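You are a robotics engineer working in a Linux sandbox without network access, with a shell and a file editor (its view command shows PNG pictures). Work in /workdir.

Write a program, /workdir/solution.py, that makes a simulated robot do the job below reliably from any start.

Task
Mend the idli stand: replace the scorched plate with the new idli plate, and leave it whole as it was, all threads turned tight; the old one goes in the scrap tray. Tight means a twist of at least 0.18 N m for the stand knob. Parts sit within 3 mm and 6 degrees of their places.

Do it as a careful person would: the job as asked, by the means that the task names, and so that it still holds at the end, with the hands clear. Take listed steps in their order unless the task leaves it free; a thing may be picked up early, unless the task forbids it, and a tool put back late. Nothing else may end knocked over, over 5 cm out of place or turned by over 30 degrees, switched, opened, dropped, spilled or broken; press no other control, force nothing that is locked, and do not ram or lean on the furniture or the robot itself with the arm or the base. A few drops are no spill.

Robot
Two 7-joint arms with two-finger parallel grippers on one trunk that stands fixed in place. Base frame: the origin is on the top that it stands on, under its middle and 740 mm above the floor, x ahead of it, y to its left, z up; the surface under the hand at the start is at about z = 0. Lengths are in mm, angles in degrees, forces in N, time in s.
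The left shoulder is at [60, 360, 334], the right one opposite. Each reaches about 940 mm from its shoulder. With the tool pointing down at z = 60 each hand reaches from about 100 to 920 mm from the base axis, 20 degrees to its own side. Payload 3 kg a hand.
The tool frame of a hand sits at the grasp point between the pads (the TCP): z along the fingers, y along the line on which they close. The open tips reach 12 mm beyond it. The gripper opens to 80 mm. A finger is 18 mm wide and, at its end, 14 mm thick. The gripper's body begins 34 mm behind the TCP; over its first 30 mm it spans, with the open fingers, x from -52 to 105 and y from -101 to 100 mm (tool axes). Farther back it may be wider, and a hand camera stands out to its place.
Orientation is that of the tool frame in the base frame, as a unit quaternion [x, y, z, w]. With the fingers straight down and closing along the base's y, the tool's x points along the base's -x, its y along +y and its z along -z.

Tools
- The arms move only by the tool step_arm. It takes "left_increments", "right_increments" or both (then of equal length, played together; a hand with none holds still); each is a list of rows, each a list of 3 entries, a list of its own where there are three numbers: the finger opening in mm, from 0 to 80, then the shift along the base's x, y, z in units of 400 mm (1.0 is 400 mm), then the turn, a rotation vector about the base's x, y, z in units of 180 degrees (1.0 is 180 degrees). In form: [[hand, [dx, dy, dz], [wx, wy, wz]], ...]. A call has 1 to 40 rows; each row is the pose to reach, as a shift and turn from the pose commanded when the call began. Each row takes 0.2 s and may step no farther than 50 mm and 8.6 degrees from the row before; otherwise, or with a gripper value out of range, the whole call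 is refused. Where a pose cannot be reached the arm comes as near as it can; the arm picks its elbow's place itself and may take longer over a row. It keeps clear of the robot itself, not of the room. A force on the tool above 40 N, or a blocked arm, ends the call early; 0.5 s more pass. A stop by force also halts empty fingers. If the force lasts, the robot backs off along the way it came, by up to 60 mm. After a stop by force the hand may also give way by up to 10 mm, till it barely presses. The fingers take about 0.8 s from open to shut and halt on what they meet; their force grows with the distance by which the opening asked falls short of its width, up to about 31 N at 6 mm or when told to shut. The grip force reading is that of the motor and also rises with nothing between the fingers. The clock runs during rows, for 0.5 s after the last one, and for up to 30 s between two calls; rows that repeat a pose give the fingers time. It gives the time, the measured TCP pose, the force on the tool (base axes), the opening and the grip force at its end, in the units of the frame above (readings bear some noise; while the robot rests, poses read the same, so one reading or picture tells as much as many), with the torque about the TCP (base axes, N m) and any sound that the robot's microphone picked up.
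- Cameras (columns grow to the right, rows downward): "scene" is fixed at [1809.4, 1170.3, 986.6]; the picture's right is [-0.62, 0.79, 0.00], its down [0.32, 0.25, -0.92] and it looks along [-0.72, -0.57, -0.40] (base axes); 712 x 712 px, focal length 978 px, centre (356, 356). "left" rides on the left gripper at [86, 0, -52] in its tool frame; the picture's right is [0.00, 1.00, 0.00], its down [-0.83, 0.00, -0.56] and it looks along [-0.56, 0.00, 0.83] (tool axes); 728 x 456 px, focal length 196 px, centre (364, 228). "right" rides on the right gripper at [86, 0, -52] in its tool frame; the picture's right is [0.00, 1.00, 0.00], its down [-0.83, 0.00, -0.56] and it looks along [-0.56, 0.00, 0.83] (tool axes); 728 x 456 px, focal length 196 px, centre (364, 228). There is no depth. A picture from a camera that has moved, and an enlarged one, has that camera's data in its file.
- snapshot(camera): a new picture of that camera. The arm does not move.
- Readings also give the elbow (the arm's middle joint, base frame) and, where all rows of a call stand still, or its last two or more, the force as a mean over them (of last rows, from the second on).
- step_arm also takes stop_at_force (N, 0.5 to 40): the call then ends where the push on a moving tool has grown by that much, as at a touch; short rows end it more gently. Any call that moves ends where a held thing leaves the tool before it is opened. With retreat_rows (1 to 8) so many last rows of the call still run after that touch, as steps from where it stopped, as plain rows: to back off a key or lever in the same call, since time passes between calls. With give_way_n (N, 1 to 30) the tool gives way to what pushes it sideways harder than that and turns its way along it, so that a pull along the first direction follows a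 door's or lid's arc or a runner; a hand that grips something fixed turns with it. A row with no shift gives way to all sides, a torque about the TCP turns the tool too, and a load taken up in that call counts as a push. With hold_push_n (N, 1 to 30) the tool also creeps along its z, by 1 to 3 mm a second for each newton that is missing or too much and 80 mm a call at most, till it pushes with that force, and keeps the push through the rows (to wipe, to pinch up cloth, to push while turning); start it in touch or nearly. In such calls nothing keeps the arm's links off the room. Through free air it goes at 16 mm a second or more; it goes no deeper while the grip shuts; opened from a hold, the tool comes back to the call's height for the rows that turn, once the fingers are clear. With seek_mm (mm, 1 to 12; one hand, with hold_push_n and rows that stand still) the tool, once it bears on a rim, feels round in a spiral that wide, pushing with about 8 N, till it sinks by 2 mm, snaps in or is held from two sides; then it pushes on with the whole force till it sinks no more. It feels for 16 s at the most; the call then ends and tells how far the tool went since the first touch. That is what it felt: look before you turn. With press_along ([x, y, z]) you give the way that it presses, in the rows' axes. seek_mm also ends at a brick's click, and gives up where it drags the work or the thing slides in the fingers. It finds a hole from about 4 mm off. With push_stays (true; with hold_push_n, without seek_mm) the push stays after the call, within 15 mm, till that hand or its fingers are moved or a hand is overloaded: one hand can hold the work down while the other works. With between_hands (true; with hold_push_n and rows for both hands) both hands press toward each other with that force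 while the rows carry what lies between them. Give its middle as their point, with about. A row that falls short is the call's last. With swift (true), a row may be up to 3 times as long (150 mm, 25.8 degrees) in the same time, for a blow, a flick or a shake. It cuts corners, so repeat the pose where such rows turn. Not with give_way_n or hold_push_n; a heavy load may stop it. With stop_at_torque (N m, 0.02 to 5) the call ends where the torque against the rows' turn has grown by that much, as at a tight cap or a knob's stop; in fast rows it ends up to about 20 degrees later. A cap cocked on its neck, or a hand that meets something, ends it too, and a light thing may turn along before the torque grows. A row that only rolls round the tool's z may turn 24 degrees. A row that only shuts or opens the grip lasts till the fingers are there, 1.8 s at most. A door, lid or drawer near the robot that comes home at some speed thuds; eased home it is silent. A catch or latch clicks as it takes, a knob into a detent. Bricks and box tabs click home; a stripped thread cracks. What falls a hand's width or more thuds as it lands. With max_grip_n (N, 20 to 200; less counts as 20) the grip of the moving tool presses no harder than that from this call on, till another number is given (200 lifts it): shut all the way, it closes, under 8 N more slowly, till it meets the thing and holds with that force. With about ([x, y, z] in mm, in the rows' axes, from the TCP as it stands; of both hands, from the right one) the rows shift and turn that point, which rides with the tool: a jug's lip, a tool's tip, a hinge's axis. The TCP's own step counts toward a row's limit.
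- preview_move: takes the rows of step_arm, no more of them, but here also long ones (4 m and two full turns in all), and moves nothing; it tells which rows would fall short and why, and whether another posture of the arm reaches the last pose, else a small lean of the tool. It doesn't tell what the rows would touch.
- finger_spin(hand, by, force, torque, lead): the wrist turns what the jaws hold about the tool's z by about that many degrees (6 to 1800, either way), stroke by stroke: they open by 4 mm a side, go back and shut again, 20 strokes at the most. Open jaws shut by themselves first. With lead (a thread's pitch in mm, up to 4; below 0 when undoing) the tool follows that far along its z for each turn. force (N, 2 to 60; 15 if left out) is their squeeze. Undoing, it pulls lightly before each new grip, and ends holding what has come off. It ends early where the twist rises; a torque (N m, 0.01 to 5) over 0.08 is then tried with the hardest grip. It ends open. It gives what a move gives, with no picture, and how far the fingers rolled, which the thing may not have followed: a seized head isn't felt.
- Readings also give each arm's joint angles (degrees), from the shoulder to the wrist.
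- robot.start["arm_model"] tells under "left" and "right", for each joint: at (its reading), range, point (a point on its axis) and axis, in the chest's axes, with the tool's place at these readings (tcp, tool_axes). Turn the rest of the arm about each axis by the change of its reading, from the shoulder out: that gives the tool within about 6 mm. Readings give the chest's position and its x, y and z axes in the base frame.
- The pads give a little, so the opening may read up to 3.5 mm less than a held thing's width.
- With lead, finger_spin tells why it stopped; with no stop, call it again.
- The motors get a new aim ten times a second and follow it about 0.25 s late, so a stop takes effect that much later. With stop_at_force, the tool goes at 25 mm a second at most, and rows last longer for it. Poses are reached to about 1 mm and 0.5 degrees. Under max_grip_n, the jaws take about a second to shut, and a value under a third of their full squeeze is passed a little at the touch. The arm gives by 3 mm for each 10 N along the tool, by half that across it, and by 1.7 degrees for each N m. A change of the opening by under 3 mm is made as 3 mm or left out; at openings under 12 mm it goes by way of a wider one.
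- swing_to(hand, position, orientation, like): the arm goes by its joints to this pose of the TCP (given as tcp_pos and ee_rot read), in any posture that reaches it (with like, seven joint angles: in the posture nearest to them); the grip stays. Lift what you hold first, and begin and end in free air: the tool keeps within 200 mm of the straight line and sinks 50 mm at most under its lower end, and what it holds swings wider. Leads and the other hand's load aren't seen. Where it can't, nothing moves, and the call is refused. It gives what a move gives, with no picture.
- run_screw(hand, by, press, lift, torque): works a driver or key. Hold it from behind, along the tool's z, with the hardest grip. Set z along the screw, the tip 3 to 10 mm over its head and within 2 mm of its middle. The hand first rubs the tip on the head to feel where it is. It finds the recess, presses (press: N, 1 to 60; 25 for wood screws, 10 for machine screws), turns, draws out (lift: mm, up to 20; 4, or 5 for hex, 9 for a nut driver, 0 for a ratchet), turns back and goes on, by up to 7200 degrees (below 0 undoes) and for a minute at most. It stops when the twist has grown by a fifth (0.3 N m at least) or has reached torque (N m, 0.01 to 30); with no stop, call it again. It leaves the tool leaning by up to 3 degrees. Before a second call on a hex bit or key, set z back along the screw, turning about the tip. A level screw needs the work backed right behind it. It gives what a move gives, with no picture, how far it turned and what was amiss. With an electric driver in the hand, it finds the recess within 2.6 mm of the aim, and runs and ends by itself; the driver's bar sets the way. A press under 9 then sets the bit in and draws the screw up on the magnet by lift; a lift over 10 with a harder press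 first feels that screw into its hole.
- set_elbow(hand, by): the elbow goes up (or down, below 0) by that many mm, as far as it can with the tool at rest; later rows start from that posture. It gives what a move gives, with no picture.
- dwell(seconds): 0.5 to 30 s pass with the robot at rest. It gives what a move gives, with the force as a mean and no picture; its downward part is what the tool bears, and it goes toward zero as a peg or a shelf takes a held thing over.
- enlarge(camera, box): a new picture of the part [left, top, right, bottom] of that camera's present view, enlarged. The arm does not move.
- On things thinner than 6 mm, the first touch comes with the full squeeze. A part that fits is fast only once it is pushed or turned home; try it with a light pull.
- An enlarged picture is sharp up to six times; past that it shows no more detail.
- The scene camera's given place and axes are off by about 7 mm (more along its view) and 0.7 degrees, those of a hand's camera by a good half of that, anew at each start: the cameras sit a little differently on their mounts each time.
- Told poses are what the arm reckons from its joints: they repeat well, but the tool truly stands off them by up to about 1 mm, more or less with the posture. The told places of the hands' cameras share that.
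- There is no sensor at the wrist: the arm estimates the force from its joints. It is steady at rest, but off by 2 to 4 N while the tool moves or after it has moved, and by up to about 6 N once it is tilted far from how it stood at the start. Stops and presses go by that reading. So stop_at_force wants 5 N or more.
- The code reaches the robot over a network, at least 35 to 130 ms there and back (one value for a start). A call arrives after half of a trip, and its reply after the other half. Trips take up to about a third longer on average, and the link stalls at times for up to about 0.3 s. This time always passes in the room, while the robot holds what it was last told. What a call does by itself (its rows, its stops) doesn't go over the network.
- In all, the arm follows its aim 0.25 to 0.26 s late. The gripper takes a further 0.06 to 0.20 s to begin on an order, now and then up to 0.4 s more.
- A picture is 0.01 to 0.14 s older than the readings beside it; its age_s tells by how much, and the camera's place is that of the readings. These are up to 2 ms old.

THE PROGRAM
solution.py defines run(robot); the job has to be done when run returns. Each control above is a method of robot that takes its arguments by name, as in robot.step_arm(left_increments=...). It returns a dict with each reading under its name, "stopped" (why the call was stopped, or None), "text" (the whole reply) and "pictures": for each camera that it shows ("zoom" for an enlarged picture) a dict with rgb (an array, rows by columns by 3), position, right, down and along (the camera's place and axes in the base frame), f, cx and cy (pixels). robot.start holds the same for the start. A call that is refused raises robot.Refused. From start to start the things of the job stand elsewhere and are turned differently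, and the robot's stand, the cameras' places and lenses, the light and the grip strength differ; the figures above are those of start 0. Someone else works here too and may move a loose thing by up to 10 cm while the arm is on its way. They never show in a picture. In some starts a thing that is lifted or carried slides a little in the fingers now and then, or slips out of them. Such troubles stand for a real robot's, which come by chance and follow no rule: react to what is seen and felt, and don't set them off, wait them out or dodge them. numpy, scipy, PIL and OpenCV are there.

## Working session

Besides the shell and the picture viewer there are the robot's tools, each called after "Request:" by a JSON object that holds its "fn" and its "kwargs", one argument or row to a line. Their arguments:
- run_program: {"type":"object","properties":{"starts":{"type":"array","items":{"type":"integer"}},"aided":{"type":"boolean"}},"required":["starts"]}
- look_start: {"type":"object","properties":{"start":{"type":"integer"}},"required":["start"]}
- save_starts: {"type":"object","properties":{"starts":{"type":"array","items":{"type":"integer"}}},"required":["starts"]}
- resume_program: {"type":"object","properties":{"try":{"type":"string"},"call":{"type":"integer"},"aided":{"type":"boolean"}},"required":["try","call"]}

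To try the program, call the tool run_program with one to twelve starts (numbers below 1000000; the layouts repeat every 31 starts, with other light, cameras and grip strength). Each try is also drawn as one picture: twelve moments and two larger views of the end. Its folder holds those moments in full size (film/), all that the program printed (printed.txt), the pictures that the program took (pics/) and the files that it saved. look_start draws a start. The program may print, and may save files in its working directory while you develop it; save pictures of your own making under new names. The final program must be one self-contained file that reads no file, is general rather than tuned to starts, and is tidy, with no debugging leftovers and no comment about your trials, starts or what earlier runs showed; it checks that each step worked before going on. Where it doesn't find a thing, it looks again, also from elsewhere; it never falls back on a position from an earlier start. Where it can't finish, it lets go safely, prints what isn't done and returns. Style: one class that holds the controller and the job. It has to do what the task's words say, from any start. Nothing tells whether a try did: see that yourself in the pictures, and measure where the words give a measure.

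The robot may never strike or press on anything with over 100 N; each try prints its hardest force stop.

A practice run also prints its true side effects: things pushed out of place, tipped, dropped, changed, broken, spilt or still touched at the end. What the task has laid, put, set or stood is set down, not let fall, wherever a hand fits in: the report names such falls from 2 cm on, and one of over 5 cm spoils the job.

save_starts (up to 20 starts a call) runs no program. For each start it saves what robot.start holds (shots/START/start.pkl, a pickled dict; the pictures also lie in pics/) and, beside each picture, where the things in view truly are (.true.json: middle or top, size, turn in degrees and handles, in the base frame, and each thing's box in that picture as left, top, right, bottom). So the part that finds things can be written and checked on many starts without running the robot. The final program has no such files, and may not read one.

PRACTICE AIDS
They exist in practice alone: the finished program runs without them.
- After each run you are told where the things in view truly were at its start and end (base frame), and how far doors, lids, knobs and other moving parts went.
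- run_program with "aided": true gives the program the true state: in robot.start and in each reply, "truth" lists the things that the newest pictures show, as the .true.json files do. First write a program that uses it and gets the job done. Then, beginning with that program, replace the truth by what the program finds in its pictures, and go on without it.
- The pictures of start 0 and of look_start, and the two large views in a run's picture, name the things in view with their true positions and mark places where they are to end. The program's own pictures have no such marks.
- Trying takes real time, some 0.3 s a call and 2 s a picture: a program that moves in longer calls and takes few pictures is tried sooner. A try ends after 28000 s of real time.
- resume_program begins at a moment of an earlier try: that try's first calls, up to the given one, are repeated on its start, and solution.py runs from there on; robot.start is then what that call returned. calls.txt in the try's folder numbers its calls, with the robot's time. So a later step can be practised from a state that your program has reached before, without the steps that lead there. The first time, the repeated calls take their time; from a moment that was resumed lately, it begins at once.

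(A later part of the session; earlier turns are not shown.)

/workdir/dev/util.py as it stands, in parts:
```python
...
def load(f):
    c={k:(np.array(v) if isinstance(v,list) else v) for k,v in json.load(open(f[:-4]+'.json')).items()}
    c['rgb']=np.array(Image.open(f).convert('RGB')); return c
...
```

Request:
{"fn": "run_program", "kwargs": {
  "starts": [0,3,12,18,23,10],
  "aided": true
}}

```text
start 0: the program ran to its end; ended at 1236 s after 826 calls; force stops 0; side effects: none; picture: runs/080_start0/film.png
truly, at the start (base frame, mm): idli stand foot middle [372.0, -166.0, 82.0], turned 34.0 degrees; idli plate middle [221.0, -155.0, 21.0], turned 91.0 degrees; idli plate middle [372.0, -165.0, 69.0], turned 94.0 degrees; idli plate middle [371.0, -165.0, 99.0], turned 34.0 degrees; idli plate middle [371.0, -165.0, 129.0], turned 94.0 degrees; stand knob middle [372.0, -166.0, 163.0], turned 34.0 degrees; scorched plate middle [372.0, -166.0, 39.0], turned 34.0 degrees; scrap top [196.0, 125.0, 4.0], turned 11.0 degrees
truly, at the end (base frame, mm): idli stand foot middle [362.0, -170.0, 82.0], turned 52.0 degrees; idli plate middle [362.0, -170.0, 39.0], turned 174.0 degrees; idli plate middle [362.0, -170.0, 69.0], turned 114.0 degrees; idli plate middle [411.0, 221.0, 21.0], turned 110.0 degrees; idli plate middle [340.0, -370.0, 21.0], turned 105.0 degrees; stand knob middle [391.0, 41.0, 13.0], turned 117.0 degrees; scorched plate middle [196.0, 124.0, 25.0], turned 60.0 degrees; scrap top [196.0, 125.0, 4.0], turned 11.0 degrees; scrap tray middle [196.0, 125.0, 14.0], turned 11.0 degrees
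inject 18
restack: the plate does not slide down the rod
inject 55
restack: the rod has met the plate beside its bore
unstack: the right hand stopped in row 13 (right hand): the held thing left the tool; the commanded pose is now the measured one
all trials done

start 3: the program ran to its end; ended at 2392 s after 1118 calls; force stops 0; side effects: none; picture: runs/080_start3/film.png
truly, at the start (base frame, mm): idli stand foot middle [369.0, 232.0, 82.0], turned -36.0 degrees; idli plate middle [245.0, 368.0, 21.0], turned -78.0 degrees; idli plate middle [369.0, 232.0, 69.0], turned 24.0 degrees; idli plate middle [368.0, 232.0, 99.0], turned -36.0 degrees; idli plate middle [369.0, 232.0, 129.0], turned 24.0 degrees; stand knob middle [369.0, 232.0, 163.0], turned -36.0 degrees; scorched plate middle [369.0, 232.0, 39.0], turned -36.0 degrees; scrap top [270.0, -13.0, 4.0], turned -89.0 degrees; idli stand leaflet middle [660.0, 242.0, 133.0], turned -85.0 degrees; scrap tray middle [270.0, -13.0, 14.0], turned -89.0 degrees
truly, at the end (base frame, mm): idli stand foot middle [356.0, 219.0, 82.0], turned -24.0 degrees; idli plate middle [366.0, 265.0, 76.0], turned -38.0 degrees; idli plate middle [490.0, -110.0, 21.0], turned 30.0 degrees; idli plate middle [251.0, 570.0, 21.0], turned 8.0 degrees; idli plate middle [401.0, 459.0, 21.0], turned 43.0 degrees; stand knob middle [471.0, 30.0, 13.0], turned 52.0 degrees; scorched plate middle [272.0, -14.0, 25.0], turned -14.0 degrees; scrap top [270.0, -13.0, 4.0], turned -89.0 degrees; scrap tray middle [270.0, -13.0, 14.0], turned -89.0 degrees
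inject 28
restack: the rod has met the plate beside its bore
inject 40
restack: the stand is not as it was left
recover: the plate is nowhere to be seen
recover: the plate is nowhere to be seen
recover: the plate is nowhere to be seen
recover: the plate is nowhere to be seen
recover: the plate is nowhere to be seen
recover: the plate is nowhere to be seen
recover: the plate is nowhere to be seen
recover: the plate is nowhere to be seen
recover: the plate is nowhere to be seen
recover: the plate is nowhere to be seen
recover: the plate is nowhere to be seen
too many troubles

start 12: the program ran to its end; ended at 1325 s after 900 calls; force stops 0; side effects: none; picture: runs/080_start12/film.png
truly, at the start (base frame, mm): idli stand foot middle [394.0, 87.0, 82.0], turned -44.0 degrees; idli plate middle [359.0, 315.0, 21.0], turned -98.0 degrees; idli plate middle [394.0, 87.0, 69.0], turned 16.0 degrees; idli plate middle [394.0, 87.0, 99.0], turned -44.0 degrees; idli plate middle [395.0, 88.0, 129.0], turned 16.0 degrees; stand knob middle [394.0, 87.0, 163.0], turned -44.0 degrees; scorched plate middle [394.0, 87.0, 39.0], turned -44.0 degrees; scrap top [386.0, -179.0, 4.0], turned -88.0 degrees; idli stand leaflet middle [648.0, 62.0, 133.0], turned -98.0 degrees; scrap tray middle [386.0, -179.0, 14.0], turned -88.0 degrees
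truly, at the end (base frame, mm): idli stand foot middle [398.0, 92.0, 82.0], turned -40.0 degrees; idli plate middle [398.0, 92.0, 39.0], turned -40.0 degrees; idli plate middle [397.0, 93.0, 69.0], turned 20.0 degrees; idli plate middle [170.0, 169.0, 21.0], turned -11.0 degrees; idli plate middle [210.0, -11.0, 21.0], turned 19.0 degrees; stand knob middle [491.0, 380.0, 13.0], turned 41.0 degrees; scorched plate middle [386.0, -179.0, 25.0], turned -40.0 degrees; scrap top [386.0, -179.0, 4.0], turned -88.0 degrees; idli stand leaflet middle [648.0, 62.0, 133.0], turned -98.0 degrees; scrap tray middle [386.0, -179.0, 14.0], turned -88.0 degrees
inject 40
restack: the bore does not find the rod
inject 72
restack: the rod has met the plate beside its bore
inject 100
restack: the stand is not as it was left
all trials done

start 18: the program ran to its end; ended at 1333 s after 851 calls; force stops 0; side effects: none; picture: runs/080_start18/film.png
truly, at the start (base frame, mm): idli stand foot middle [226.0, -209.0, 82.0], turned 76.0 degrees; idli plate middle [272.0, -361.0, 21.0], turned 71.0 degrees; idli plate middle [226.0, -209.0, 69.0], turned 136.0 degrees; idli plate middle [226.0, -209.0, 99.0], turned 76.0 degrees; idli plate middle [225.0, -209.0, 129.0], turned 136.0 degrees; stand knob middle [226.0, -209.0, 163.0], turned 76.0 degrees; scorched plate middle [226.0, -209.0, 39.0], turned 76.0 degrees; scrap top [299.0, 118.0, 4.0], turned 71.0 degrees; scrap tray middle [299.0, 118.0, 14.0], turned 71.0 degrees
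truly, at the end (base frame, mm): idli stand foot middle [222.0, -209.0, 82.0], turned 80.0 degrees; idli plate middle [222.0, -209.0, 39.0], turned -40.0 degrees; idli plate middle [222.0, -209.0, 69.0], turned 140.0 degrees; idli plate middle [260.0, -560.0, 21.0], turned 49.0 degrees; idli plate middle [431.0, -471.0, 21.0], turned 140.0 degrees; stand knob middle [391.0, -169.0, 13.0], turned 168.0 degrees; scorched plate middle [299.0, 119.0, 25.0], turned 81.0 degrees; scrap top [299.0, 118.0, 4.0], turned 71.0 degrees; scrap tray middle [299.0, 118.0, 14.0], turned 71.0 degrees
inject 100
restack: the stand is not as it was left
inject 55
restack: the rod has met the plate beside its bore
inject 18
restack: the plate does not slide down the rod
all trials done

start 23: the program ran to its end; ended at 2301 s after 1098 calls; force stops 0; side effects: none; picture: runs/080_start23/film.png
truly, at the start (base frame, mm): idli stand foot middle [363.0, 197.0, 82.0], turned -41.0 degrees; idli plate middle [292.0, 335.0, 21.0], turned -70.0 degrees; idli plate middle [363.0, 197.0, 69.0], turned 19.0 degrees; idli plate middle [363.0, 197.0, 99.0], turned -41.0 degrees; idli plate middle [363.0, 197.0, 129.0], turned 19.0 degrees; stand knob middle [363.0, 197.0, 163.0], turned -41.0 degrees; scorched plate middle [363.0, 197.0, 39.0], turned -41.0 degrees; scrap top [377.0, -65.0, 4.0], turned -107.0 degrees; idli stand leaflet middle [666.0, 215.0, 133.0], turned -95.0 degrees; scrap tray middle [377.0, -65.0, 14.0], turned -107.0 degrees
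truly, at the end (base frame, mm): idli stand foot middle [375.0, 206.0, 82.0], turned -36.0 degrees; idli plate middle [369.0, 164.0, 76.0], turned -23.0 degrees; idli plate middle [510.0, 640.0, 21.0], turned 84.0 degrees; idli plate middle [250.0, 579.0, 21.0], turned -10.0 degrees; idli plate middle [410.0, 489.0, 21.0], turned 25.0 degrees; stand knob middle [240.0, 80.0, 13.0], turned 48.0 degrees; scorched plate middle [378.0, -67.0, 25.0], turned -36.0 degrees; scrap top [377.0, -65.0, 4.0], turned -107.0 degrees; scrap tray middle [377.0, -65.0, 14.0], turned -107.0 degrees; idli stand leaflet middle [666.0, 215.0, 133.0], turned -95.0 degrees
inject 100
restack: the stand is not as it was left
inject 40
restack: the stand is not as it was left
recover: the plate is nowhere to be seen
recover: the plate is nowhere to be seen
recover: the plate is nowhere to be seen
recover: the plate is nowhere to be seen
recover: the plate is nowhere to be seen
recover: the plate is nowhere to be seen
recover: the plate is nowhere to be seen
recover: the plate is nowhere to be seen
recover: the plate is nowhere to be seen
recover: the plate is nowhere to be seen
recover: the plate is nowhere to be seen
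too many troubles

start 10: the program ran to its end; ended at 1285 s after 890 calls; force stops 0; side effects: none; picture: runs/080_start10/film.png
truly, at the start (base frame, mm): idli stand foot middle [270.0, 24.0, 82.0], turned -108.0 degrees; idli plate middle [414.0, 283.0, 21.0], turned -101.0 degrees; idli plate middle [270.0, 24.0, 69.0], turned -48.0 degrees; idli plate middle [271.0, 25.0, 99.0], turned -108.0 degrees; idli plate middle [271.0, 24.0, 129.0], turned -48.0 degrees; stand knob middle [270.0, 24.0, 163.0], turned -108.0 degrees; scorched plate middle [270.0, 24.0, 39.0], turned -108.0 degrees; scrap top [259.0, -218.0, 4.0], turned -103.0 degrees; idli stand leaflet middle [655.0, -40.0, 133.0], turned -84.0 degrees
truly, at the end (base frame, mm): idli stand foot middle [255.0, 18.0, 82.0], turned -105.0 degrees; idli plate middle [255.0, 19.0, 39.0], turned 13.0 degrees; idli plate middle [256.0, 18.0, 69.0], turned -47.0 degrees; idli plate middle [330.0, 449.0, 21.0], turned -76.0 degrees; idli plate middle [480.0, -311.0, 21.0], turned -47.0 degrees; stand knob middle [448.0, 130.0, 13.0], turned -80.0 degrees; scorched plate middle [259.0, -220.0, 25.0], turned -106.0 degrees; scrap top [258.0, -220.0, 4.0], turned -103.0 degrees; scrap tray middle [258.0, -220.0, 14.0], turned -103.0 degrees; idli stand leaflet middle [655.0, -40.0, 133.0], turned -84.0 degrees
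inject 72
restack: the rod has met the plate beside its bore
inject 18
restack: the rod has met the plate beside its bore
inject 40
restack: the stand is not as it was left
all trials done
```

```bash
cd /workdir && cp src.py solution.py && cp src.py dev/src_v19.py && python -m pyflakes solution.py 2>&1 | head; grep -n "open(\|truth\|pickle" solution.py
```

```text
python3.13: No module named pyflakes
```

Request:
{"fn": "run_program", "kwargs": {
  "starts": [357,358,359,360,361,362,363,364,365,366,367,368],
  "aided": false
}}

```text
start 357: the program ran to its end; ended at 1135 s after 778 calls; force stops 0; side effects: none; picture: runs/081_start357/film.png
truly, at the start (base frame, mm): idli stand foot middle [329.0, 85.0, 82.0], turned -77.0 degrees; idli plate middle [230.0, 220.0, 21.0], turned -83.0 degrees; idli plate middle [329.0, 85.0, 69.0], turned -17.0 degrees; idli plate middle [329.0, 86.0, 99.0], turned -77.0 degrees; idli plate middle [329.0, 86.0, 129.0], turned -17.0 degrees; stand knob middle [329.0, 85.0, 163.0], turned -77.0 degrees; scorched plate middle [329.0, 85.0, 39.0], turned -77.0 degrees; scrap top [353.0, -223.0, 4.0], turned -56.0 degrees; scrap tray middle [353.0, -223.0, 14.0], turned -56.0 degrees; idli stand leaflet middle [575.0, 178.0, 133.0], turned -99.0 degrees
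truly, at the end (base frame, mm): idli stand foot middle [331.0, 85.0, 82.0], turned -74.0 degrees; idli plate middle [330.0, 85.0, 39.0], turned 164.0 degrees; idli plate middle [331.0, 85.0, 69.0], turned -15.0 degrees; idli plate middle [331.0, 85.0, 99.0], turned -76.0 degrees; idli plate middle [331.0, 86.0, 129.0], turned -17.0 degrees; stand knob middle [331.0, 85.0, 163.0], turned -3.0 degrees; scorched plate middle [353.0, -222.0, 25.0], turned -104.0 degrees; scrap top [353.0, -223.0, 4.0], turned -56.0 degrees
Done: the stand is mended, its knob tightened with about 0.45 N m.

start 358: the program ran to its end; ended at 1184 s after 792 calls; force stops 0; side effects: none; picture: runs/081_start358/film.png
truly, at the start (base frame, mm): idli stand foot middle [387.0, 274.0, 84.0], turned -87.0 degrees; idli plate middle [382.0, 403.0, 24.0], turned -110.0 degrees; idli plate middle [387.0, 275.0, 70.0], turned -48.0 degrees; idli plate middle [387.0, 274.0, 100.0], turned -93.0 degrees; idli plate middle [387.0, 273.0, 130.0], turned -33.0 degrees; stand knob middle [386.0, 272.0, 164.0], turned -84.0 degrees; scorched plate middle [387.0, 275.0, 40.0], turned -87.0 degrees; scrap top [319.0, -102.0, 4.0], turned -67.0 degrees; idli stand leaflet middle [641.0, 249.0, 133.0], turned -91.0 degrees; scrap tray middle [319.0, -102.0, 14.0], turned -67.0 degrees
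truly, at the end (base frame, mm): idli stand foot middle [388.0, 272.0, 82.0], turned -86.0 degrees; idli plate middle [388.0, 272.0, 39.0], turned -91.0 degrees; idli plate middle [388.0, 272.0, 69.0], turned 89.0 degrees; idli plate middle [388.0, 272.0, 99.0], turned -92.0 degrees; idli plate middle [388.0, 272.0, 129.0], turned -32.0 degrees; stand knob middle [388.0, 272.0, 163.0], turned -44.0 degrees; scorched plate middle [320.0, -102.0, 25.0], turned -45.0 degrees; scrap top [319.0, -102.0, 4.0], turned -67.0 degrees
Done: the stand is mended, its knob tightened with about 0.49 N m.

start 359: the program ran to its end; ended at 1157 s after 800 calls; force stops 0; side effects: none; picture: runs/081_start359/film.png
truly, at the start (base frame, mm): idli stand foot middle [226.0, -209.0, 82.0], turned 76.0 degrees; idli plate middle [272.0, -361.0, 21.0], turned 71.0 degrees; idli plate middle [226.0, -209.0, 69.0], turned 136.0 degrees; idli plate middle [226.0, -209.0, 99.0], turned 76.0 degrees; idli plate middle [225.0, -209.0, 129.0], turned 136.0 degrees; stand knob middle [226.0, -209.0, 163.0], turned 76.0 degrees; scorched plate middle [226.0, -209.0, 39.0], turned 76.0 degrees; scrap top [299.0, 118.0, 4.0], turned 71.0 degrees; scrap tray middle [299.0, 118.0, 14.0], turned 71.0 degrees
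truly, at the end (base frame, mm): idli stand foot middle [226.0, -208.0, 82.0], turned 77.0 degrees; idli plate middle [226.0, -209.0, 39.0], turned 77.0 degrees; idli plate middle [226.0, -208.0, 69.0], turned 136.0 degrees; idli plate middle [226.0, -208.0, 99.0], turned 76.0 degrees; idli plate middle [226.0, -208.0, 129.0], turned 136.0 degrees; stand knob middle [226.0, -208.0, 163.0], turned 118.0 degrees; scorched plate middle [300.0, 118.0, 25.0], turned 80.0 degrees; scrap top [298.0, 118.0, 4.0], turned 71.0 degrees
put knob on: the fingers missed the knob
Done: the stand is mended, its knob tightened with about 0.44 N m.

start 360: the program ran to its end; ended at 1134 s after 765 calls; force stops 0; side effects: none; picture: runs/081_start360/film.png
truly, at the start (base frame, mm): idli stand foot middle [177.0, 146.0, 82.0], turned -82.0 degrees; idli plate middle [256.0, 401.0, 21.0], turned -107.0 degrees; idli plate middle [177.0, 146.0, 69.0], turned -22.0 degrees; idli plate middle [178.0, 146.0, 99.0], turned -82.0 degrees; idli plate middle [178.0, 146.0, 129.0], turned -22.0 degrees; stand knob middle [177.0, 146.0, 163.0], turned -82.0 degrees; scorched plate middle [177.0, 146.0, 39.0], turned -82.0 degrees; scrap top [217.0, -109.0, 4.0], turned -59.0 degrees; idli stand leaflet middle [593.0, 264.0, 133.0], turned -94.0 degrees
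truly, at the end (base frame, mm): idli stand foot middle [178.0, 148.0, 82.0], turned -81.0 degrees; idli plate middle [177.0, 147.0, 39.0], turned -81.0 degrees; idli plate middle [177.0, 147.0, 69.0], turned -22.0 degrees; idli plate middle [178.0, 147.0, 99.0], turned 38.0 degrees; idli plate middle [178.0, 147.0, 129.0], turned -22.0 degrees; stand knob middle [178.0, 148.0, 163.0], turned -42.0 degrees; scorched plate middle [219.0, -109.0, 25.0], turned -76.0 degrees; scrap top [217.0, -109.0, 4.0], turned -59.0 degrees
Done: the stand is mended, its knob tightened with about 0.33 N m.

start 361: the program ran to its end; ended at 1223 s after 785 calls; force stops 0; side effects: none; picture: runs/081_start361/film.png
truly, at the start (base frame, mm): idli stand foot middle [320.0, 144.0, 82.0], turned -52.0 degrees; idli plate middle [226.0, 248.0, 21.0], turned -75.0 degrees; idli plate middle [320.0, 144.0, 69.0], turned 8.0 degrees; idli plate middle [320.0, 145.0, 99.0], turned -52.0 degrees; idli plate middle [321.0, 145.0, 129.0], turned 8.0 degrees; stand knob middle [320.0, 144.0, 163.0], turned -52.0 degrees; scorched plate middle [320.0, 144.0, 39.0], turned -52.0 degrees; scrap top [299.0, -125.0, 4.0], turned -81.0 degrees; idli stand leaflet middle [629.0, 197.0, 133.0], turned -86.0 degrees; scrap tray middle [299.0, -125.0, 14.0], turned -81.0 degrees
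truly, at the end (base frame, mm): idli stand foot middle [321.0, 146.0, 82.0], turned -50.0 degrees; idli plate middle [321.0, 146.0, 39.0], turned -51.0 degrees; idli plate middle [320.0, 146.0, 69.0], turned 9.0 degrees; idli plate middle [320.0, 146.0, 99.0], turned -51.0 degrees; idli plate middle [320.0, 146.0, 129.0], turned 8.0 degrees; stand knob middle [321.0, 146.0, 163.0], turned -17.0 degrees; scorched plate middle [300.0, -125.0, 25.0], turned -44.0 degrees; scrap top [299.0, -125.0, 4.0], turned -81.0 degrees
Done: the stand is mended, its knob tightened with about 0.52 N m.

start 362: the program ran to its end; ended at 1237 s after 821 calls; force stops 0; side effects: none; picture: runs/081_start362/film.png
truly, at the start (base frame, mm): idli stand foot middle [358.0, 295.0, 82.0], turned -111.0 degrees; idli plate middle [294.0, 444.0, 21.0], turned -85.0 degrees; idli plate middle [358.0, 295.0, 69.0], turned -58.0 degrees; idli plate middle [359.0, 295.0, 99.0], turned -118.0 degrees; idli plate middle [359.0, 295.0, 129.0], turned -58.0 degrees; stand knob middle [358.0, 295.0, 163.0], turned -112.0 degrees; scorched plate middle [359.0, 294.0, 39.0], turned -126.0 degrees; scrap top [304.0, 5.0, 4.0], turned -68.0 degrees; idli stand leaflet middle [622.0, 175.0, 133.0], turned -100.0 degrees; scrap tray middle [304.0, 5.0, 14.0], turned -68.0 degrees
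truly, at the end (base frame, mm): idli stand foot middle [360.0, 293.0, 82.0], turned -109.0 degrees; idli plate middle [360.0, 293.0, 39.0], turned 123.0 degrees; idli plate middle [360.0, 293.0, 69.0], turned -57.0 degrees; idli plate middle [360.0, 294.0, 99.0], turned -118.0 degrees; idli plate middle [360.0, 294.0, 129.0], turned -58.0 degrees; stand knob middle [360.0, 293.0, 163.0], turned -48.0 degrees; scorched plate middle [305.0, 6.0, 25.0], turned -120.0 degrees; scrap top [304.0, 5.0, 4.0], turned -68.0 degrees
Done: the stand is mended, its knob tightened with about 0.40 N m.

start 363: the program ran to its end; ended at 1103 s after 760 calls; force stops 0; side effects: none; picture: runs/081_start363/film.png
truly, at the start (base frame, mm): idli stand foot middle [391.0, 388.0, 82.0], turned -61.0 degrees; idli plate middle [260.0, 457.0, 21.0], turned -78.0 degrees; idli plate middle [391.0, 388.0, 69.0], turned -1.0 degrees; idli plate middle [391.0, 389.0, 99.0], turned -61.0 degrees; idli plate middle [391.0, 389.0, 129.0], turned -1.0 degrees; stand knob middle [391.0, 388.0, 163.0], turned -61.0 degrees; scorched plate middle [391.0, 388.0, 39.0], turned -61.0 degrees; scrap top [344.0, -3.0, 4.0], turned -93.0 degrees; idli stand leaflet middle [656.0, 236.0, 133.0], turned -82.0 degrees; scrap tray middle [344.0, -3.0, 14.0], turned -93.0 degrees
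truly, at the end (base frame, mm): idli stand foot middle [390.0, 389.0, 82.0], turned -61.0 degrees; idli plate middle [390.0, 389.0, 39.0], turned -61.0 degrees; idli plate middle [390.0, 389.0, 69.0], turned -1.0 degrees; idli plate middle [390.0, 388.0, 99.0], turned -61.0 degrees; idli plate middle [391.0, 388.0, 129.0], turned -1.0 degrees; stand knob middle [390.0, 389.0, 163.0], turned 91.0 degrees; scorched plate middle [344.0, -2.0, 25.0], turned -59.0 degrees; scrap top [344.0, -3.0, 4.0], turned -93.0 degrees
Done: the stand is mended, its knob tightened with about 0.45 N m.

start 364: the program ran to its end; ended at 1151 s after 803 calls; force stops 0; side effects: none; picture: runs/081_start364/film.png
truly, at the start (base frame, mm): idli stand foot middle [363.0, 197.0, 82.0], turned -41.0 degrees; idli plate middle [292.0, 335.0, 21.0], turned -70.0 degrees; idli plate middle [363.0, 197.0, 69.0], turned 19.0 degrees; idli plate middle [363.0, 198.0, 99.0], turned -41.0 degrees; idli plate middle [363.0, 198.0, 129.0], turned 19.0 degrees; stand knob middle [363.0, 197.0, 163.0], turned -41.0 degrees; scorched plate middle [363.0, 197.0, 39.0], turned -41.0 degrees; scrap top [377.0, -65.0, 4.0], turned -107.0 degrees; idli stand leaflet middle [666.0, 215.0, 133.0], turned -95.0 degrees
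truly, at the end (base frame, mm): idli stand foot middle [362.0, 198.0, 82.0], turned -38.0 degrees; idli plate middle [363.0, 198.0, 39.0], turned -39.0 degrees; idli plate middle [362.0, 198.0, 69.0], turned 20.0 degrees; idli plate middle [362.0, 198.0, 99.0], turned -40.0 degrees; idli plate middle [362.0, 197.0, 129.0], turned 20.0 degrees; stand knob middle [362.0, 198.0, 163.0], turned -4.0 degrees; scorched plate middle [378.0, -66.0, 25.0], turned -37.0 degrees; scrap top [377.0, -65.0, 4.0], turned -107.0 degrees
Done: the stand is mended, its knob tightened with about 0.33 N m.

start 365: the program ran to its end; ended at 1162 s after 790 calls; force stops 0; side effects: none; picture: runs/081_start365/film.png
truly, at the start (base frame, mm): idli stand foot middle [361.0, 207.0, 82.0], turned -49.0 degrees; idli plate middle [301.0, 394.0, 21.0], turned -80.0 degrees; idli plate middle [361.0, 207.0, 69.0], turned 11.0 degrees; idli plate middle [361.0, 208.0, 99.0], turned -49.0 degrees; idli plate middle [361.0, 208.0, 129.0], turned 11.0 degrees; stand knob middle [361.0, 207.0, 163.0], turned -49.0 degrees; scorched plate middle [361.0, 207.0, 39.0], turned -49.0 degrees; idli stand leaflet middle [617.0, 180.0, 133.0], turned -81.0 degrees
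truly, at the end (base frame, mm): idli stand foot middle [362.0, 209.0, 82.0], turned -47.0 degrees; idli plate middle [361.0, 209.0, 39.0], turned -48.0 degrees; idli plate middle [362.0, 208.0, 69.0], turned 12.0 degrees; idli plate middle [362.0, 208.0, 99.0], turned -49.0 degrees; idli plate middle [362.0, 209.0, 129.0], turned 11.0 degrees; stand knob middle [362.0, 209.0, 163.0], turned -12.0 degrees; scorched plate middle [209.0, -83.0, 25.0], turned -15.0 degrees; scrap top [208.0, -83.0, 4.0], turned -69.0 degrees
restack: the plate 3 is not where it was
Done: the stand is mended, its knob tightened with about 0.52 N m.

start 366: the program ran to its end; ended at 1122 s after 768 calls; force stops 0; side effects: none; picture: runs/081_start366/film.png
truly, at the start (base frame, mm): idli stand foot middle [337.0, 159.0, 82.0], turned -70.0 degrees; idli plate middle [262.0, 356.0, 21.0], turned -85.0 degrees; idli plate middle [337.0, 159.0, 69.0], turned -10.0 degrees; idli plate middle [337.0, 160.0, 99.0], turned -70.0 degrees; idli plate middle [337.0, 160.0, 129.0], turned -10.0 degrees; stand knob middle [337.0, 159.0, 163.0], turned -70.0 degrees; scorched plate middle [337.0, 159.0, 39.0], turned -70.0 degrees; scrap top [228.0, -99.0, 4.0], turned -93.0 degrees; idli stand leaflet middle [632.0, 76.0, 133.0], turned -74.0 degrees; scrap tray middle [228.0, -99.0, 14.0], turned -93.0 degrees
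truly, at the end (base frame, mm): idli stand foot middle [338.0, 161.0, 82.0], turned -68.0 degrees; idli plate middle [338.0, 162.0, 39.0], turned 171.0 degrees; idli plate middle [338.0, 161.0, 69.0], turned -129.0 degrees; idli plate middle [338.0, 161.0, 99.0], turned -69.0 degrees; idli plate middle [338.0, 160.0, 129.0], turned -10.0 degrees; stand knob middle [338.0, 161.0, 163.0], turned -34.0 degrees; scorched plate middle [228.0, -98.0, 25.0], turned -59.0 degrees; scrap top [228.0, -99.0, 4.0], turned -93.0 degrees
Done: the stand is mended, its knob tightened with about 0.43 N m.

start 367: the program ran to its end; ended at 1210 s after 792 calls; force stops 0; side effects: none; picture: runs/081_start367/film.png
truly, at the start (base frame, mm): idli stand foot middle [158.0, 164.0, 82.0], turned -143.0 degrees; idli plate middle [337.0, 288.0, 21.0], turned -107.0 degrees; idli plate middle [158.0, 164.0, 69.0], turned -83.0 degrees; idli plate middle [158.0, 164.0, 99.0], turned -143.0 degrees; idli plate middle [158.0, 163.0, 129.0], turned -83.0 degrees; stand knob middle [158.0, 164.0, 163.0], turned -143.0 degrees; scorched plate middle [158.0, 164.0, 39.0], turned -143.0 degrees; scrap top [295.0, -114.0, 4.0], turned -75.0 degrees; idli stand leaflet middle [591.0, 86.0, 133.0], turned -99.0 degrees
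truly, at the end (base frame, mm): idli stand foot middle [157.0, 165.0, 82.0], turned -142.0 degrees; idli plate middle [156.0, 165.0, 39.0], turned -143.0 degrees; idli plate middle [156.0, 165.0, 69.0], turned -83.0 degrees; idli plate middle [157.0, 165.0, 99.0], turned -143.0 degrees; idli plate middle [157.0, 165.0, 129.0], turned -84.0 degrees; stand knob middle [157.0, 165.0, 163.0], turned -103.0 degrees; scorched plate middle [296.0, -115.0, 25.0], turned -136.0 degrees; scrap top [295.0, -114.0, 4.0], turned -75.0 degrees
restack: the left hand stopped in row 4 (left hand): the held thing left the tool; the commanded pose is now the measured one
Done: the stand is mended, its knob tightened with about 0.38 N m.

start 368: the program ran to its end; ended at 1132 s after 763 calls; force stops 0; side effects: none; picture: runs/081_start368/film.png
truly, at the start (base frame, mm): idli stand foot middle [225.0, 187.0, 82.0], turned -98.0 degrees; idli plate middle [315.0, 406.0, 21.0], turned -75.0 degrees; idli plate middle [225.0, 187.0, 69.0], turned -38.0 degrees; idli plate middle [225.0, 187.0, 99.0], turned -98.0 degrees; idli plate middle [226.0, 187.0, 129.0], turned -38.0 degrees; stand knob middle [225.0, 187.0, 163.0], turned -98.0 degrees; scorched plate middle [225.0, 187.0, 39.0], turned -98.0 degrees; idli stand leaflet middle [632.0, 131.0, 133.0], turned -103.0 degrees; scrap tray middle [268.0, -116.0, 14.0], turned -95.0 degrees
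truly, at the end (base frame, mm): idli stand foot middle [226.0, 188.0, 82.0], turned -97.0 degrees; idli plate middle [226.0, 188.0, 39.0], turned -97.0 degrees; idli plate middle [226.0, 188.0, 69.0], turned -37.0 degrees; idli plate middle [226.0, 188.0, 99.0], turned -97.0 degrees; idli plate middle [226.0, 188.0, 129.0], turned -38.0 degrees; stand knob middle [226.0, 188.0, 163.0], turned -54.0 degrees; scorched plate middle [270.0, -117.0, 25.0], turned -96.0 degrees; scrap top [268.0, -116.0, 4.0], turned -95.0 degrees
Done: the stand is mended, its knob tightened with about 0.40 N m.
```

```bash
cd /workdir && python - <<'E'
import numpy as np
# start foot, start plate yaws (bottom..top), end foot, end plates (x,y,z,yaw), knob, scorched, tray
D={357:((329,85,-77),(-77,-17,-77,-17),(331,85,-74),[(330,85,39,164),(331,85,69,-15),(331,85,99,-76),(331,86,129,-17)],(331,85,163),(353,-222,25),(353,-223)),
358:((387,274,-87),(-87,-48,-93,-33),(388,272,-86),[(388,272,39,-91),(388,272,69,89),(388,272,99,-92),(388,272,129,-32)],(388,272,163),(320,-102,25),(319,-102)),
359:((226,-209,76),(76,136,76,136),(226,-208,77),[(226,-209,39,77),(226,-208,69,136),(226,-208,99,76),(226,-208,129,136)],(226,-208,163),(300,118,25),(298,118)),
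360:((177,146,-82),(-82,-22,-82,-22),(178,148,-81),[(177,147,39,-81),(177,147,69,-22),(178,147,99,38),(178,147,129,-22)],(178,148,163),(219,-109,25),(217,-109)),
361:((320,144,-52),(-52,8,-52,8),(321,146,-50),[(321,146,39,-51),(320,146,69,9),(320,146,99,-51),(320,146,129,8)],(321,146,163),(300,-125,25),(299,-125)),
362:((358,295,-111),(-126,-58,-118,-58),(360,293,-109),[(360,293,39,123),(360,293,69,-57),(360,294,99,-118),(360,294,129,-58)],(360,293,163),(305,6,25),(304,5)),
363:((391,388,-61),(-61,-1,-61,-1),(390,389,-61),[(390,389,39,-61),(390,389,69,-1),(390,388,99,-61),(391,388,129,-1)],(390,389,163),(344,-2,25),(344,-3)),
364:((363,197,-41),(-41,19,-41,19),(362,198,-38),[(363,198,39,-39),(362,198,69,20),(362,198,99,-40),(362,197,129,20)],(362,198,163),(378,-66,25),(377,-65)),
365:((361,207,-49),(-49,11,-49,11),(362,209,-47),[(361,209,39,-48),(362,208,69,12),(362,208,99,-49),(362,209,129,11)],(362,209,163),(209,-83,25),(208,-83)),
366:((337,159,-70),(-70,-10,-70,-10),(338,161,-68),[(338,162,39,171),(338,161,69,-129),(338,161,99,-69),(338,160,129,-10)],(338,161,163),(228,-98,25),(228,-99)),
367:((158,164,-143),(-143,-83,-143,-83),(157,165,-142),[(156,165,39,-143),(156,165,69,-83),(157,165,99,-143),(157,165,129,-84)],(157,165,163),(296,-115,25),(295,-114)),
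368:((225,187,-98),(-98,-38,-98,-38),(226,188,-97),[(226,188,39,-97),(226,188,69,-37),(226,188,99,-97),(226,188,129,-38)],(226,188,163),(270,-117,25),(268,-116))}
w=lambda a:(a+60)%120-60
for k,(f0,y0,f1,P,kn,sc,tr) in D.items():
    print(k,'foot moved %.1f'%np.hypot(f1[0]-f0[0],f1[1]-f0[1]),'plates off rod %.1f'%max(np.hypot(p[0]-f1[0],p[1]-f1[1]) for p in P),
      'yaw vs foot',[w(p[3]-f1[2]-60*i) for i,p in enumerate(P)],'start vs foot',[w(y-f0[2]-60*i) for i,y in enumerate(y0)],'scrap off %.1f'%np.hypot(sc[0]-tr[0],sc[1]-tr[1]))
E
```

```text
357 foot moved 2.0 plates off rod 1.0 yaw vs foot [-2, -1, -2, -3] start vs foot [0, 0, 0, 0] scrap off 1.0
358 foot moved 2.2 plates off rod 0.0 yaw vs foot [-5, -5, -6, -6] start vs foot [0, -21, -6, -6] scrap off 1.0
359 foot moved 1.0 plates off rod 1.0 yaw vs foot [0, -1, -1, -1] start vs foot [0, 0, 0, 0] scrap off 2.0
360 foot moved 2.2 plates off rod 1.4 yaw vs foot [0, -1, -1, -1] start vs foot [0, 0, 0, 0] scrap off 2.0
361 foot moved 2.2 plates off rod 1.0 yaw vs foot [-1, -1, -1, -2] start vs foot [0, 0, 0, 0] scrap off 1.0
362 foot moved 2.8 plates off rod 1.0 yaw vs foot [-8, -8, -9, -9] start vs foot [-15, -7, -7, -7] scrap off 1.4
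363 foot moved 1.4 plates off rod 1.4 yaw vs foot [0, 0, 0, 0] start vs foot [0, 0, 0, 0] scrap off 1.0
364 foot moved 1.4 plates off rod 1.0 yaw vs foot [-1, -2, -2, -2] start vs foot [0, 0, 0, 0] scrap off 1.4
365 foot moved 2.2 plates off rod 1.0 yaw vs foot [-1, -1, -2, -2] start vs foot [0, 0, 0, 0] scrap off 1.0
366 foot moved 2.2 plates off rod 1.0 yaw vs foot [-1, -1, -1, -2] start vs foot [0, 0, 0, 0] scrap off 1.0
367 foot moved 1.4 plates off rod 1.0 yaw vs foot [-1, -1, -1, -2] start vs foot [0, 0, 0, 0] scrap off 1.4
368 foot moved 1.4 plates off rod 0.0 yaw vs foot [0, 0, 0, -1] start vs foot [0, 0, 0, 0] scrap off 2.2
```

View /workdir/runs/081_start367/film.png

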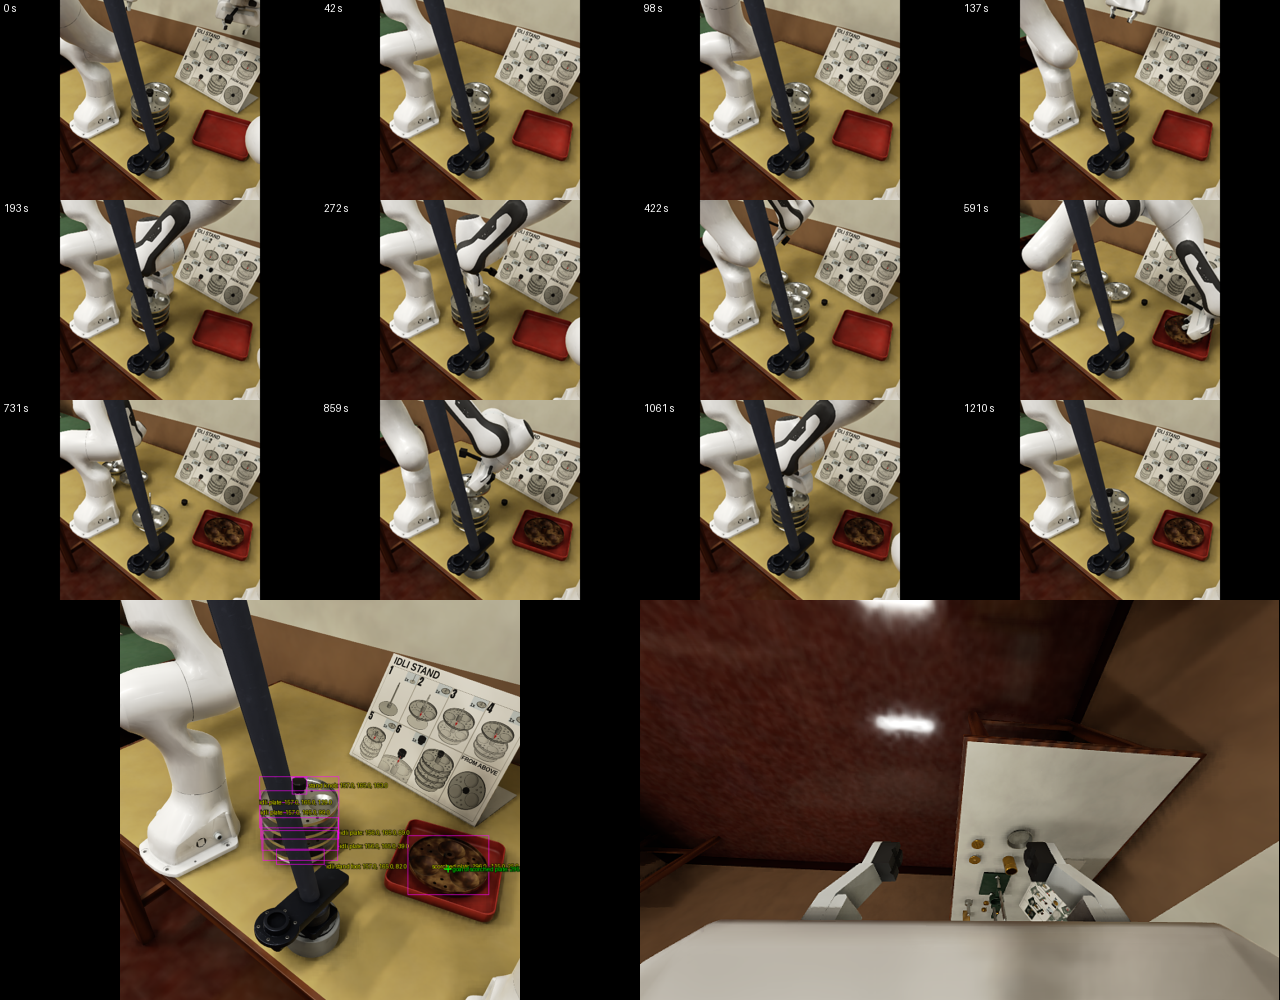

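View /workdir/runs/081_start359/film.png

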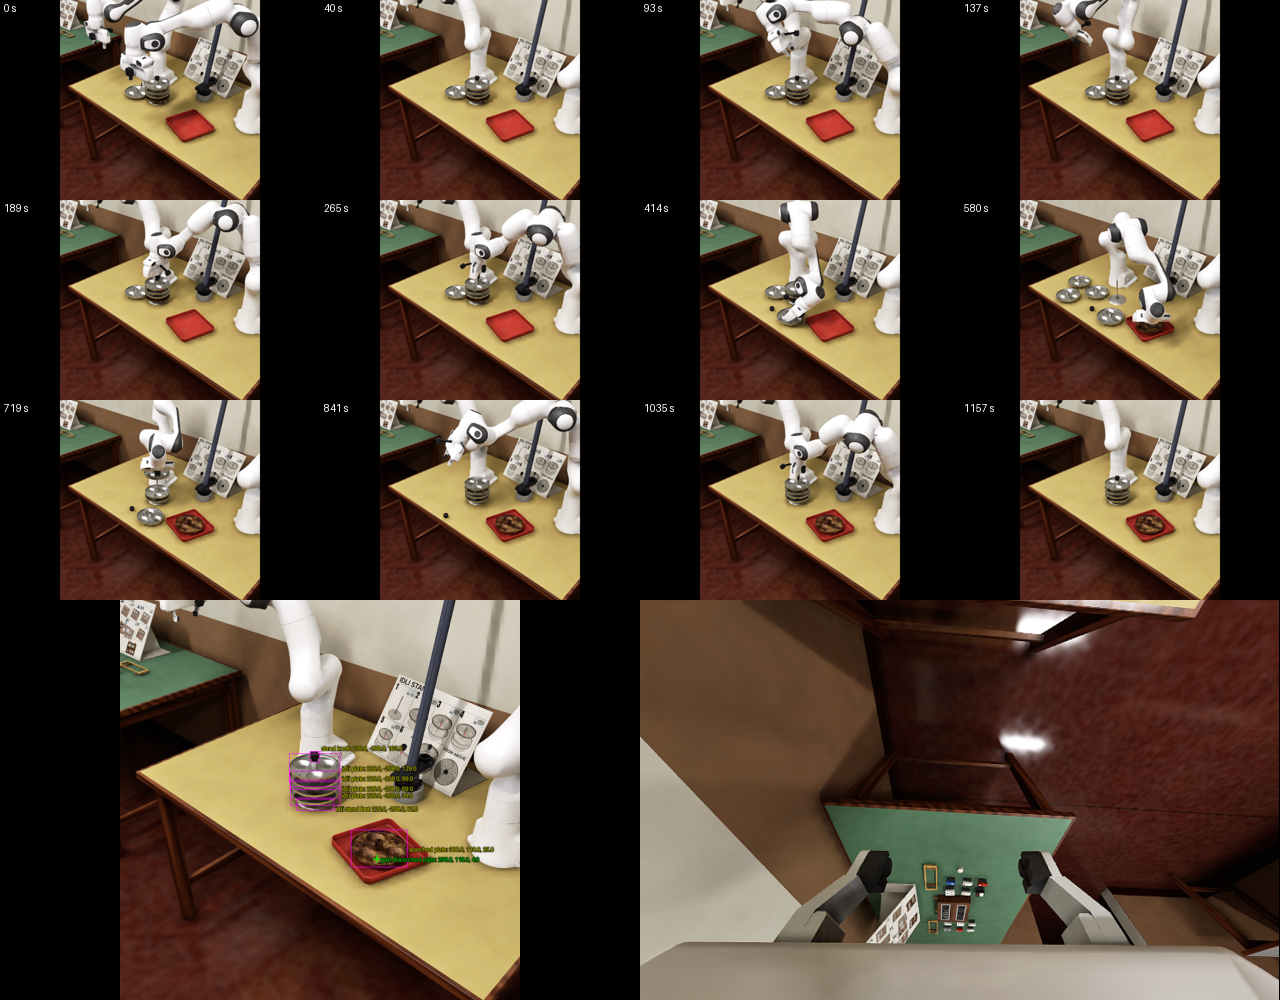

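```bash
cd /workdir && cat dev/stag.py | head -40; echo ------; cat dev/yw.py | head -40; echo -----; python - <<'E'
import json,glob
import numpy as np
w=lambda a:(a+60)%120-60
rows={}
for d in glob.glob('shots/*'):
    n=int(d.split('/')[-1])
    things={}
    for f in glob.glob(d+'/**/*.true.json',recursive=True):
        t=json.load(open(f))
        if not isinstance(t,list): t=[v for v in t.values() if isinstance(v,list)][0]
        for x in t:
            if 'centre' in x: things[(x['name'],tuple(x['centre']))]=x
    rows.setdefault(n%31,[]).append((n,list(things.values())))
for k in sorted(rows):
    for n,t in rows[k][:3]:
        foot=[x for x in t if x['name']=='idli stand foot']; knob=[x for x in t if x['name']=='stand knob']
        ref=(foot or knob)[0]
        P=sorted([x for x in t if 'plate' in x['name'] and x['centre'][2]>30],key=lambda x:x['centre'][2])
        new=[x for x in t if 'plate' in x['name'] and x['centre'][2]<30]
        dev=[w(p['yaw']-ref['yaw']-60*round((p['centre'][2]-39)/30)) for p in P]
        if n==rows[k][0][0] or any(abs(d)>1 for d in dev):
            print(k,n,dev,'knob',knob and w(knob[0]['yaw']-ref['yaw']),'new dist',new and round(np.hypot(*(np.subtract(new[0]['centre'],ref['centre'])[:2]))))
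E
```

```text
import glob,re,sys
for pat in sys.argv[1:]:
  for f in sorted(glob.glob('/workdir/runs/%s*/log.txt'%pat)):
    T=[l for l in open(f) if 'TRUTH' in l]
    best=None
    for l in T:
        P=[(float(m[4]),float(m[5]),m[1]) for m in re.finditer(r'(idli plate|foot) \[(\S+), (\S+), (\S+)\] y(\S+)',l)]
        p=sorted(x for x in P if x[2]!='foot' and x[0]>30); ft=[x for x in P if x[2]=='foot']
        if len(p)==4 and ft: best=(p,ft[0])
    if best:
        p,ft=best
        print(f.split('/')[-2][4:],[int((b[1]-a[1])%120-60) for a,b in zip(p,p[1:])],int((p[0][1]-ft[1]+60)%120-60),end='; ')
------
import json,glob,os
for S in sorted(int(os.path.basename(d)) for d in glob.glob('shots/*')):
    th={}
    for f in glob.glob('shots/%d/pics/*.true.json'%S):
        for t in json.load(open(f))['things']:
            th[(t['name'],tuple(t.get('centre',t.get('top'))))]=t
    foot=[t for t in th.values() if 'foot' in t['name']]
    if not foot: print(S,'no foot'); continue
    foot=foot[0]
    pl=sorted((t for t in th.values() if 'plate' in t['name'] and abs(t['centre'][0]-foot['centre'][0])<12 and abs(t['centre'][1]-foot['centre'][1])<12),key=lambda t:t['centre'][2])
    new=[t for t in th.values() if 'plate' in t['name'] and t not in pl]
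    print(S,S%31,foot['centre'][:2],[(int(t['centre'][2]),int((t['yaw']-foot['yaw']-60*round((t['centre'][2]-39)/30)+60)%120-60)) for t in pl],[(t['centre'],t['tilt']) for t in new])
-----
0 0 [0.0, 0.0, 0.0, 0.0] knob 0.0 new dist 151
1 32 [18.0, 10.0, 11.0, 12.0] knob 20.0 new dist 101
1 1 [18.0, 10.0, 11.0, 12.0] knob 20.0 new dist 101
2 33 [-1.0, 0.0, 0.0, 0.0] knob 0.0 new dist 113
3 3 [0.0, 0.0, 0.0, 0.0] knob 0.0 new dist 184
4 4 [0.0, -1.0, 0.0, 0.0] knob 0.0 new dist 220
5 5 [0.0, 0.0, 0.0, 0.0] knob 0.0 new dist 181
6 6 [0.0, 0.0, 1.0, 1.0] knob 0.0 new dist 260
7 7 [-1.0, 0.0, 0.0, 0.0] knob 0.0 new dist 128
8 8 [12.0, 5.0, 6.0, 6.0] knob -7.0 new dist 188
8 1000 [12.0, 5.0, 6.0, 6.0] knob -7.0 new dist 187
9 9 [0.0, 0.0, 0.0, 0.0] knob 0.0 new dist 287
10 10 [0.0, 0.0, 0.0, 0.0] knob 0.0 new dist 296
11 11 [0.0, 0.0, 0.0, 0.0] knob 0.0 new dist 181
12 12 [0.0, 0.0, 0.0, 0.0] knob 0.0 new dist 231
13 75 [33.0, 23.0, 34.0, 34.0] knob 1.0 new dist 166
13 13 [33.0, 23.0, 34.0, 34.0] knob 1.0 new dist 166
13 44 [33.0, 23.0, 34.0, 34.0] knob 1.0 new dist 166
14 14 [0.0, 0.0, 0.0, 0.0] knob 0.0 new dist 175
15 46 [-4.0, 0.0, 0.0, 0.0] knob 0.0 new dist 101
15 15 [-4.0, 0.0, 0.0, 0.0] knob 0.0 new dist 101
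16 16 [0.0, 0.0, 0.0, 0.0] knob 0.0 new dist 167
17 17 [0.0, -21.0, -6.0, -6.0] knob 3.0 new dist 129
17 48 [0.0, -21.0, -6.0, -6.0] knob 3.0 new dist 129
18 18 [0.0, 0.0, 0.0, 0.0] knob 0.0 new dist 159
19 19 [0.0, 0.0, 0.0, 0.0] knob 0.0 new dist 267
20 20 [0.0, 0.0, 0.0, 0.0] knob 0.0 new dist 140
21 21 [-15.0, -7.0, -7.0, -7.0] knob -1.0 new dist 162
22 22 [0.0, 0.0, 0.0, 0.0] knob 0.0 new dist 148
23 23 [0.0, 0.0, 0.0, 0.0] knob 0.0 new dist 155
24 24 [0.0, 0.0, 0.0, 0.0] knob 0.0 new dist 196
25 25 [0.0, 0.0, 0.0, 0.0] knob 0.0 new dist 211
26 26 [0.0, 0.0, 0.0, 0.0] knob 0.0 new dist 218
27 27 [0.0, 0.0, 0.0, 0.0] knob 0.0 new dist 237
28 59 [0.0, 0.0, 0.0, 0.0] knob 0.0 new dist 124
29 29 [0.0, 0.0, 0.0, 0.0] knob 0.0 new dist 170
30 30 [0.0, 0.0, 0.0, 0.0] knob 0.0 new dist 188
```

```bash
cd /workdir && grep -ln "lag\b" dev/p*.py; grep -n -B3 -A12 "lag" $(grep -ln "lag\b" dev/p*.py | head -1) | head -80; ls runs/081_start362/film runs/081_start362/pics | head -40
```

```text
dev/p50.py
dev/p56.py
5-    s=s.replace(a,b)
6-rep('''MOST_STEPS, MOST''','''CREEP = 5           # the round foot creeps about so far with the knob that is run off
7-MOST_STEPS, MOST''')
8:rep('''        self.count = None                          # plates''','''        self.lag = 0                               # how far the foot has turned without its plates
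9-        self.count = None                          # plates''')
10-rep('''        return self.yaws[-1] + np.median(wrap(np.array(self.yaws) - self.yaws[-1], 120)) + STAGGER * level
11:''','''        return self.yaws[-1] + np.median(wrap(np.array(self.yaws) - self.yaws[-1], 120)) + self.lag + STAGGER * level
12-''')
13-rep('''            if self.screwed < -60:
14-                return self.release()
15-''','''            if self.screwed < -60:
16-                held_back = self.overlap(self.lying[NEW]) > 30 and self.turn_to(self.home) > -CREEP / 2
17:                self.lag = CREEP if held_back else 0  # a plate wedged under the stack keeps it from following
18-                return self.release()
19-''')
20-open('/workdir/src.py','w').write(s)
runs/081_start362/film:
00_0s.png
01_38s.png
02_95s.png
03_141s.png
04_202s.png
05_282s.png
06_439s.png
07_613s.png
08_756s.png
09_883s.png
10_1088s.png
11_1237s.png

runs/081_start362/pics:
000_left.json
000_left.png
000_right.json
000_right.png
000_scene.json
000_scene.png
010_left.json
010_left.png
017_right.json
017_right.png
024_left.json
024_left.png
031_right.json
031_right.png
035_zoom.json
035_zoom.png
039_zoom.json
039_zoom.png
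044_zoom.json
044_zoom.png
051_zoom.json
051_zoom.png
058_zoom.json
058_zoom.png
068_zoom.json
```

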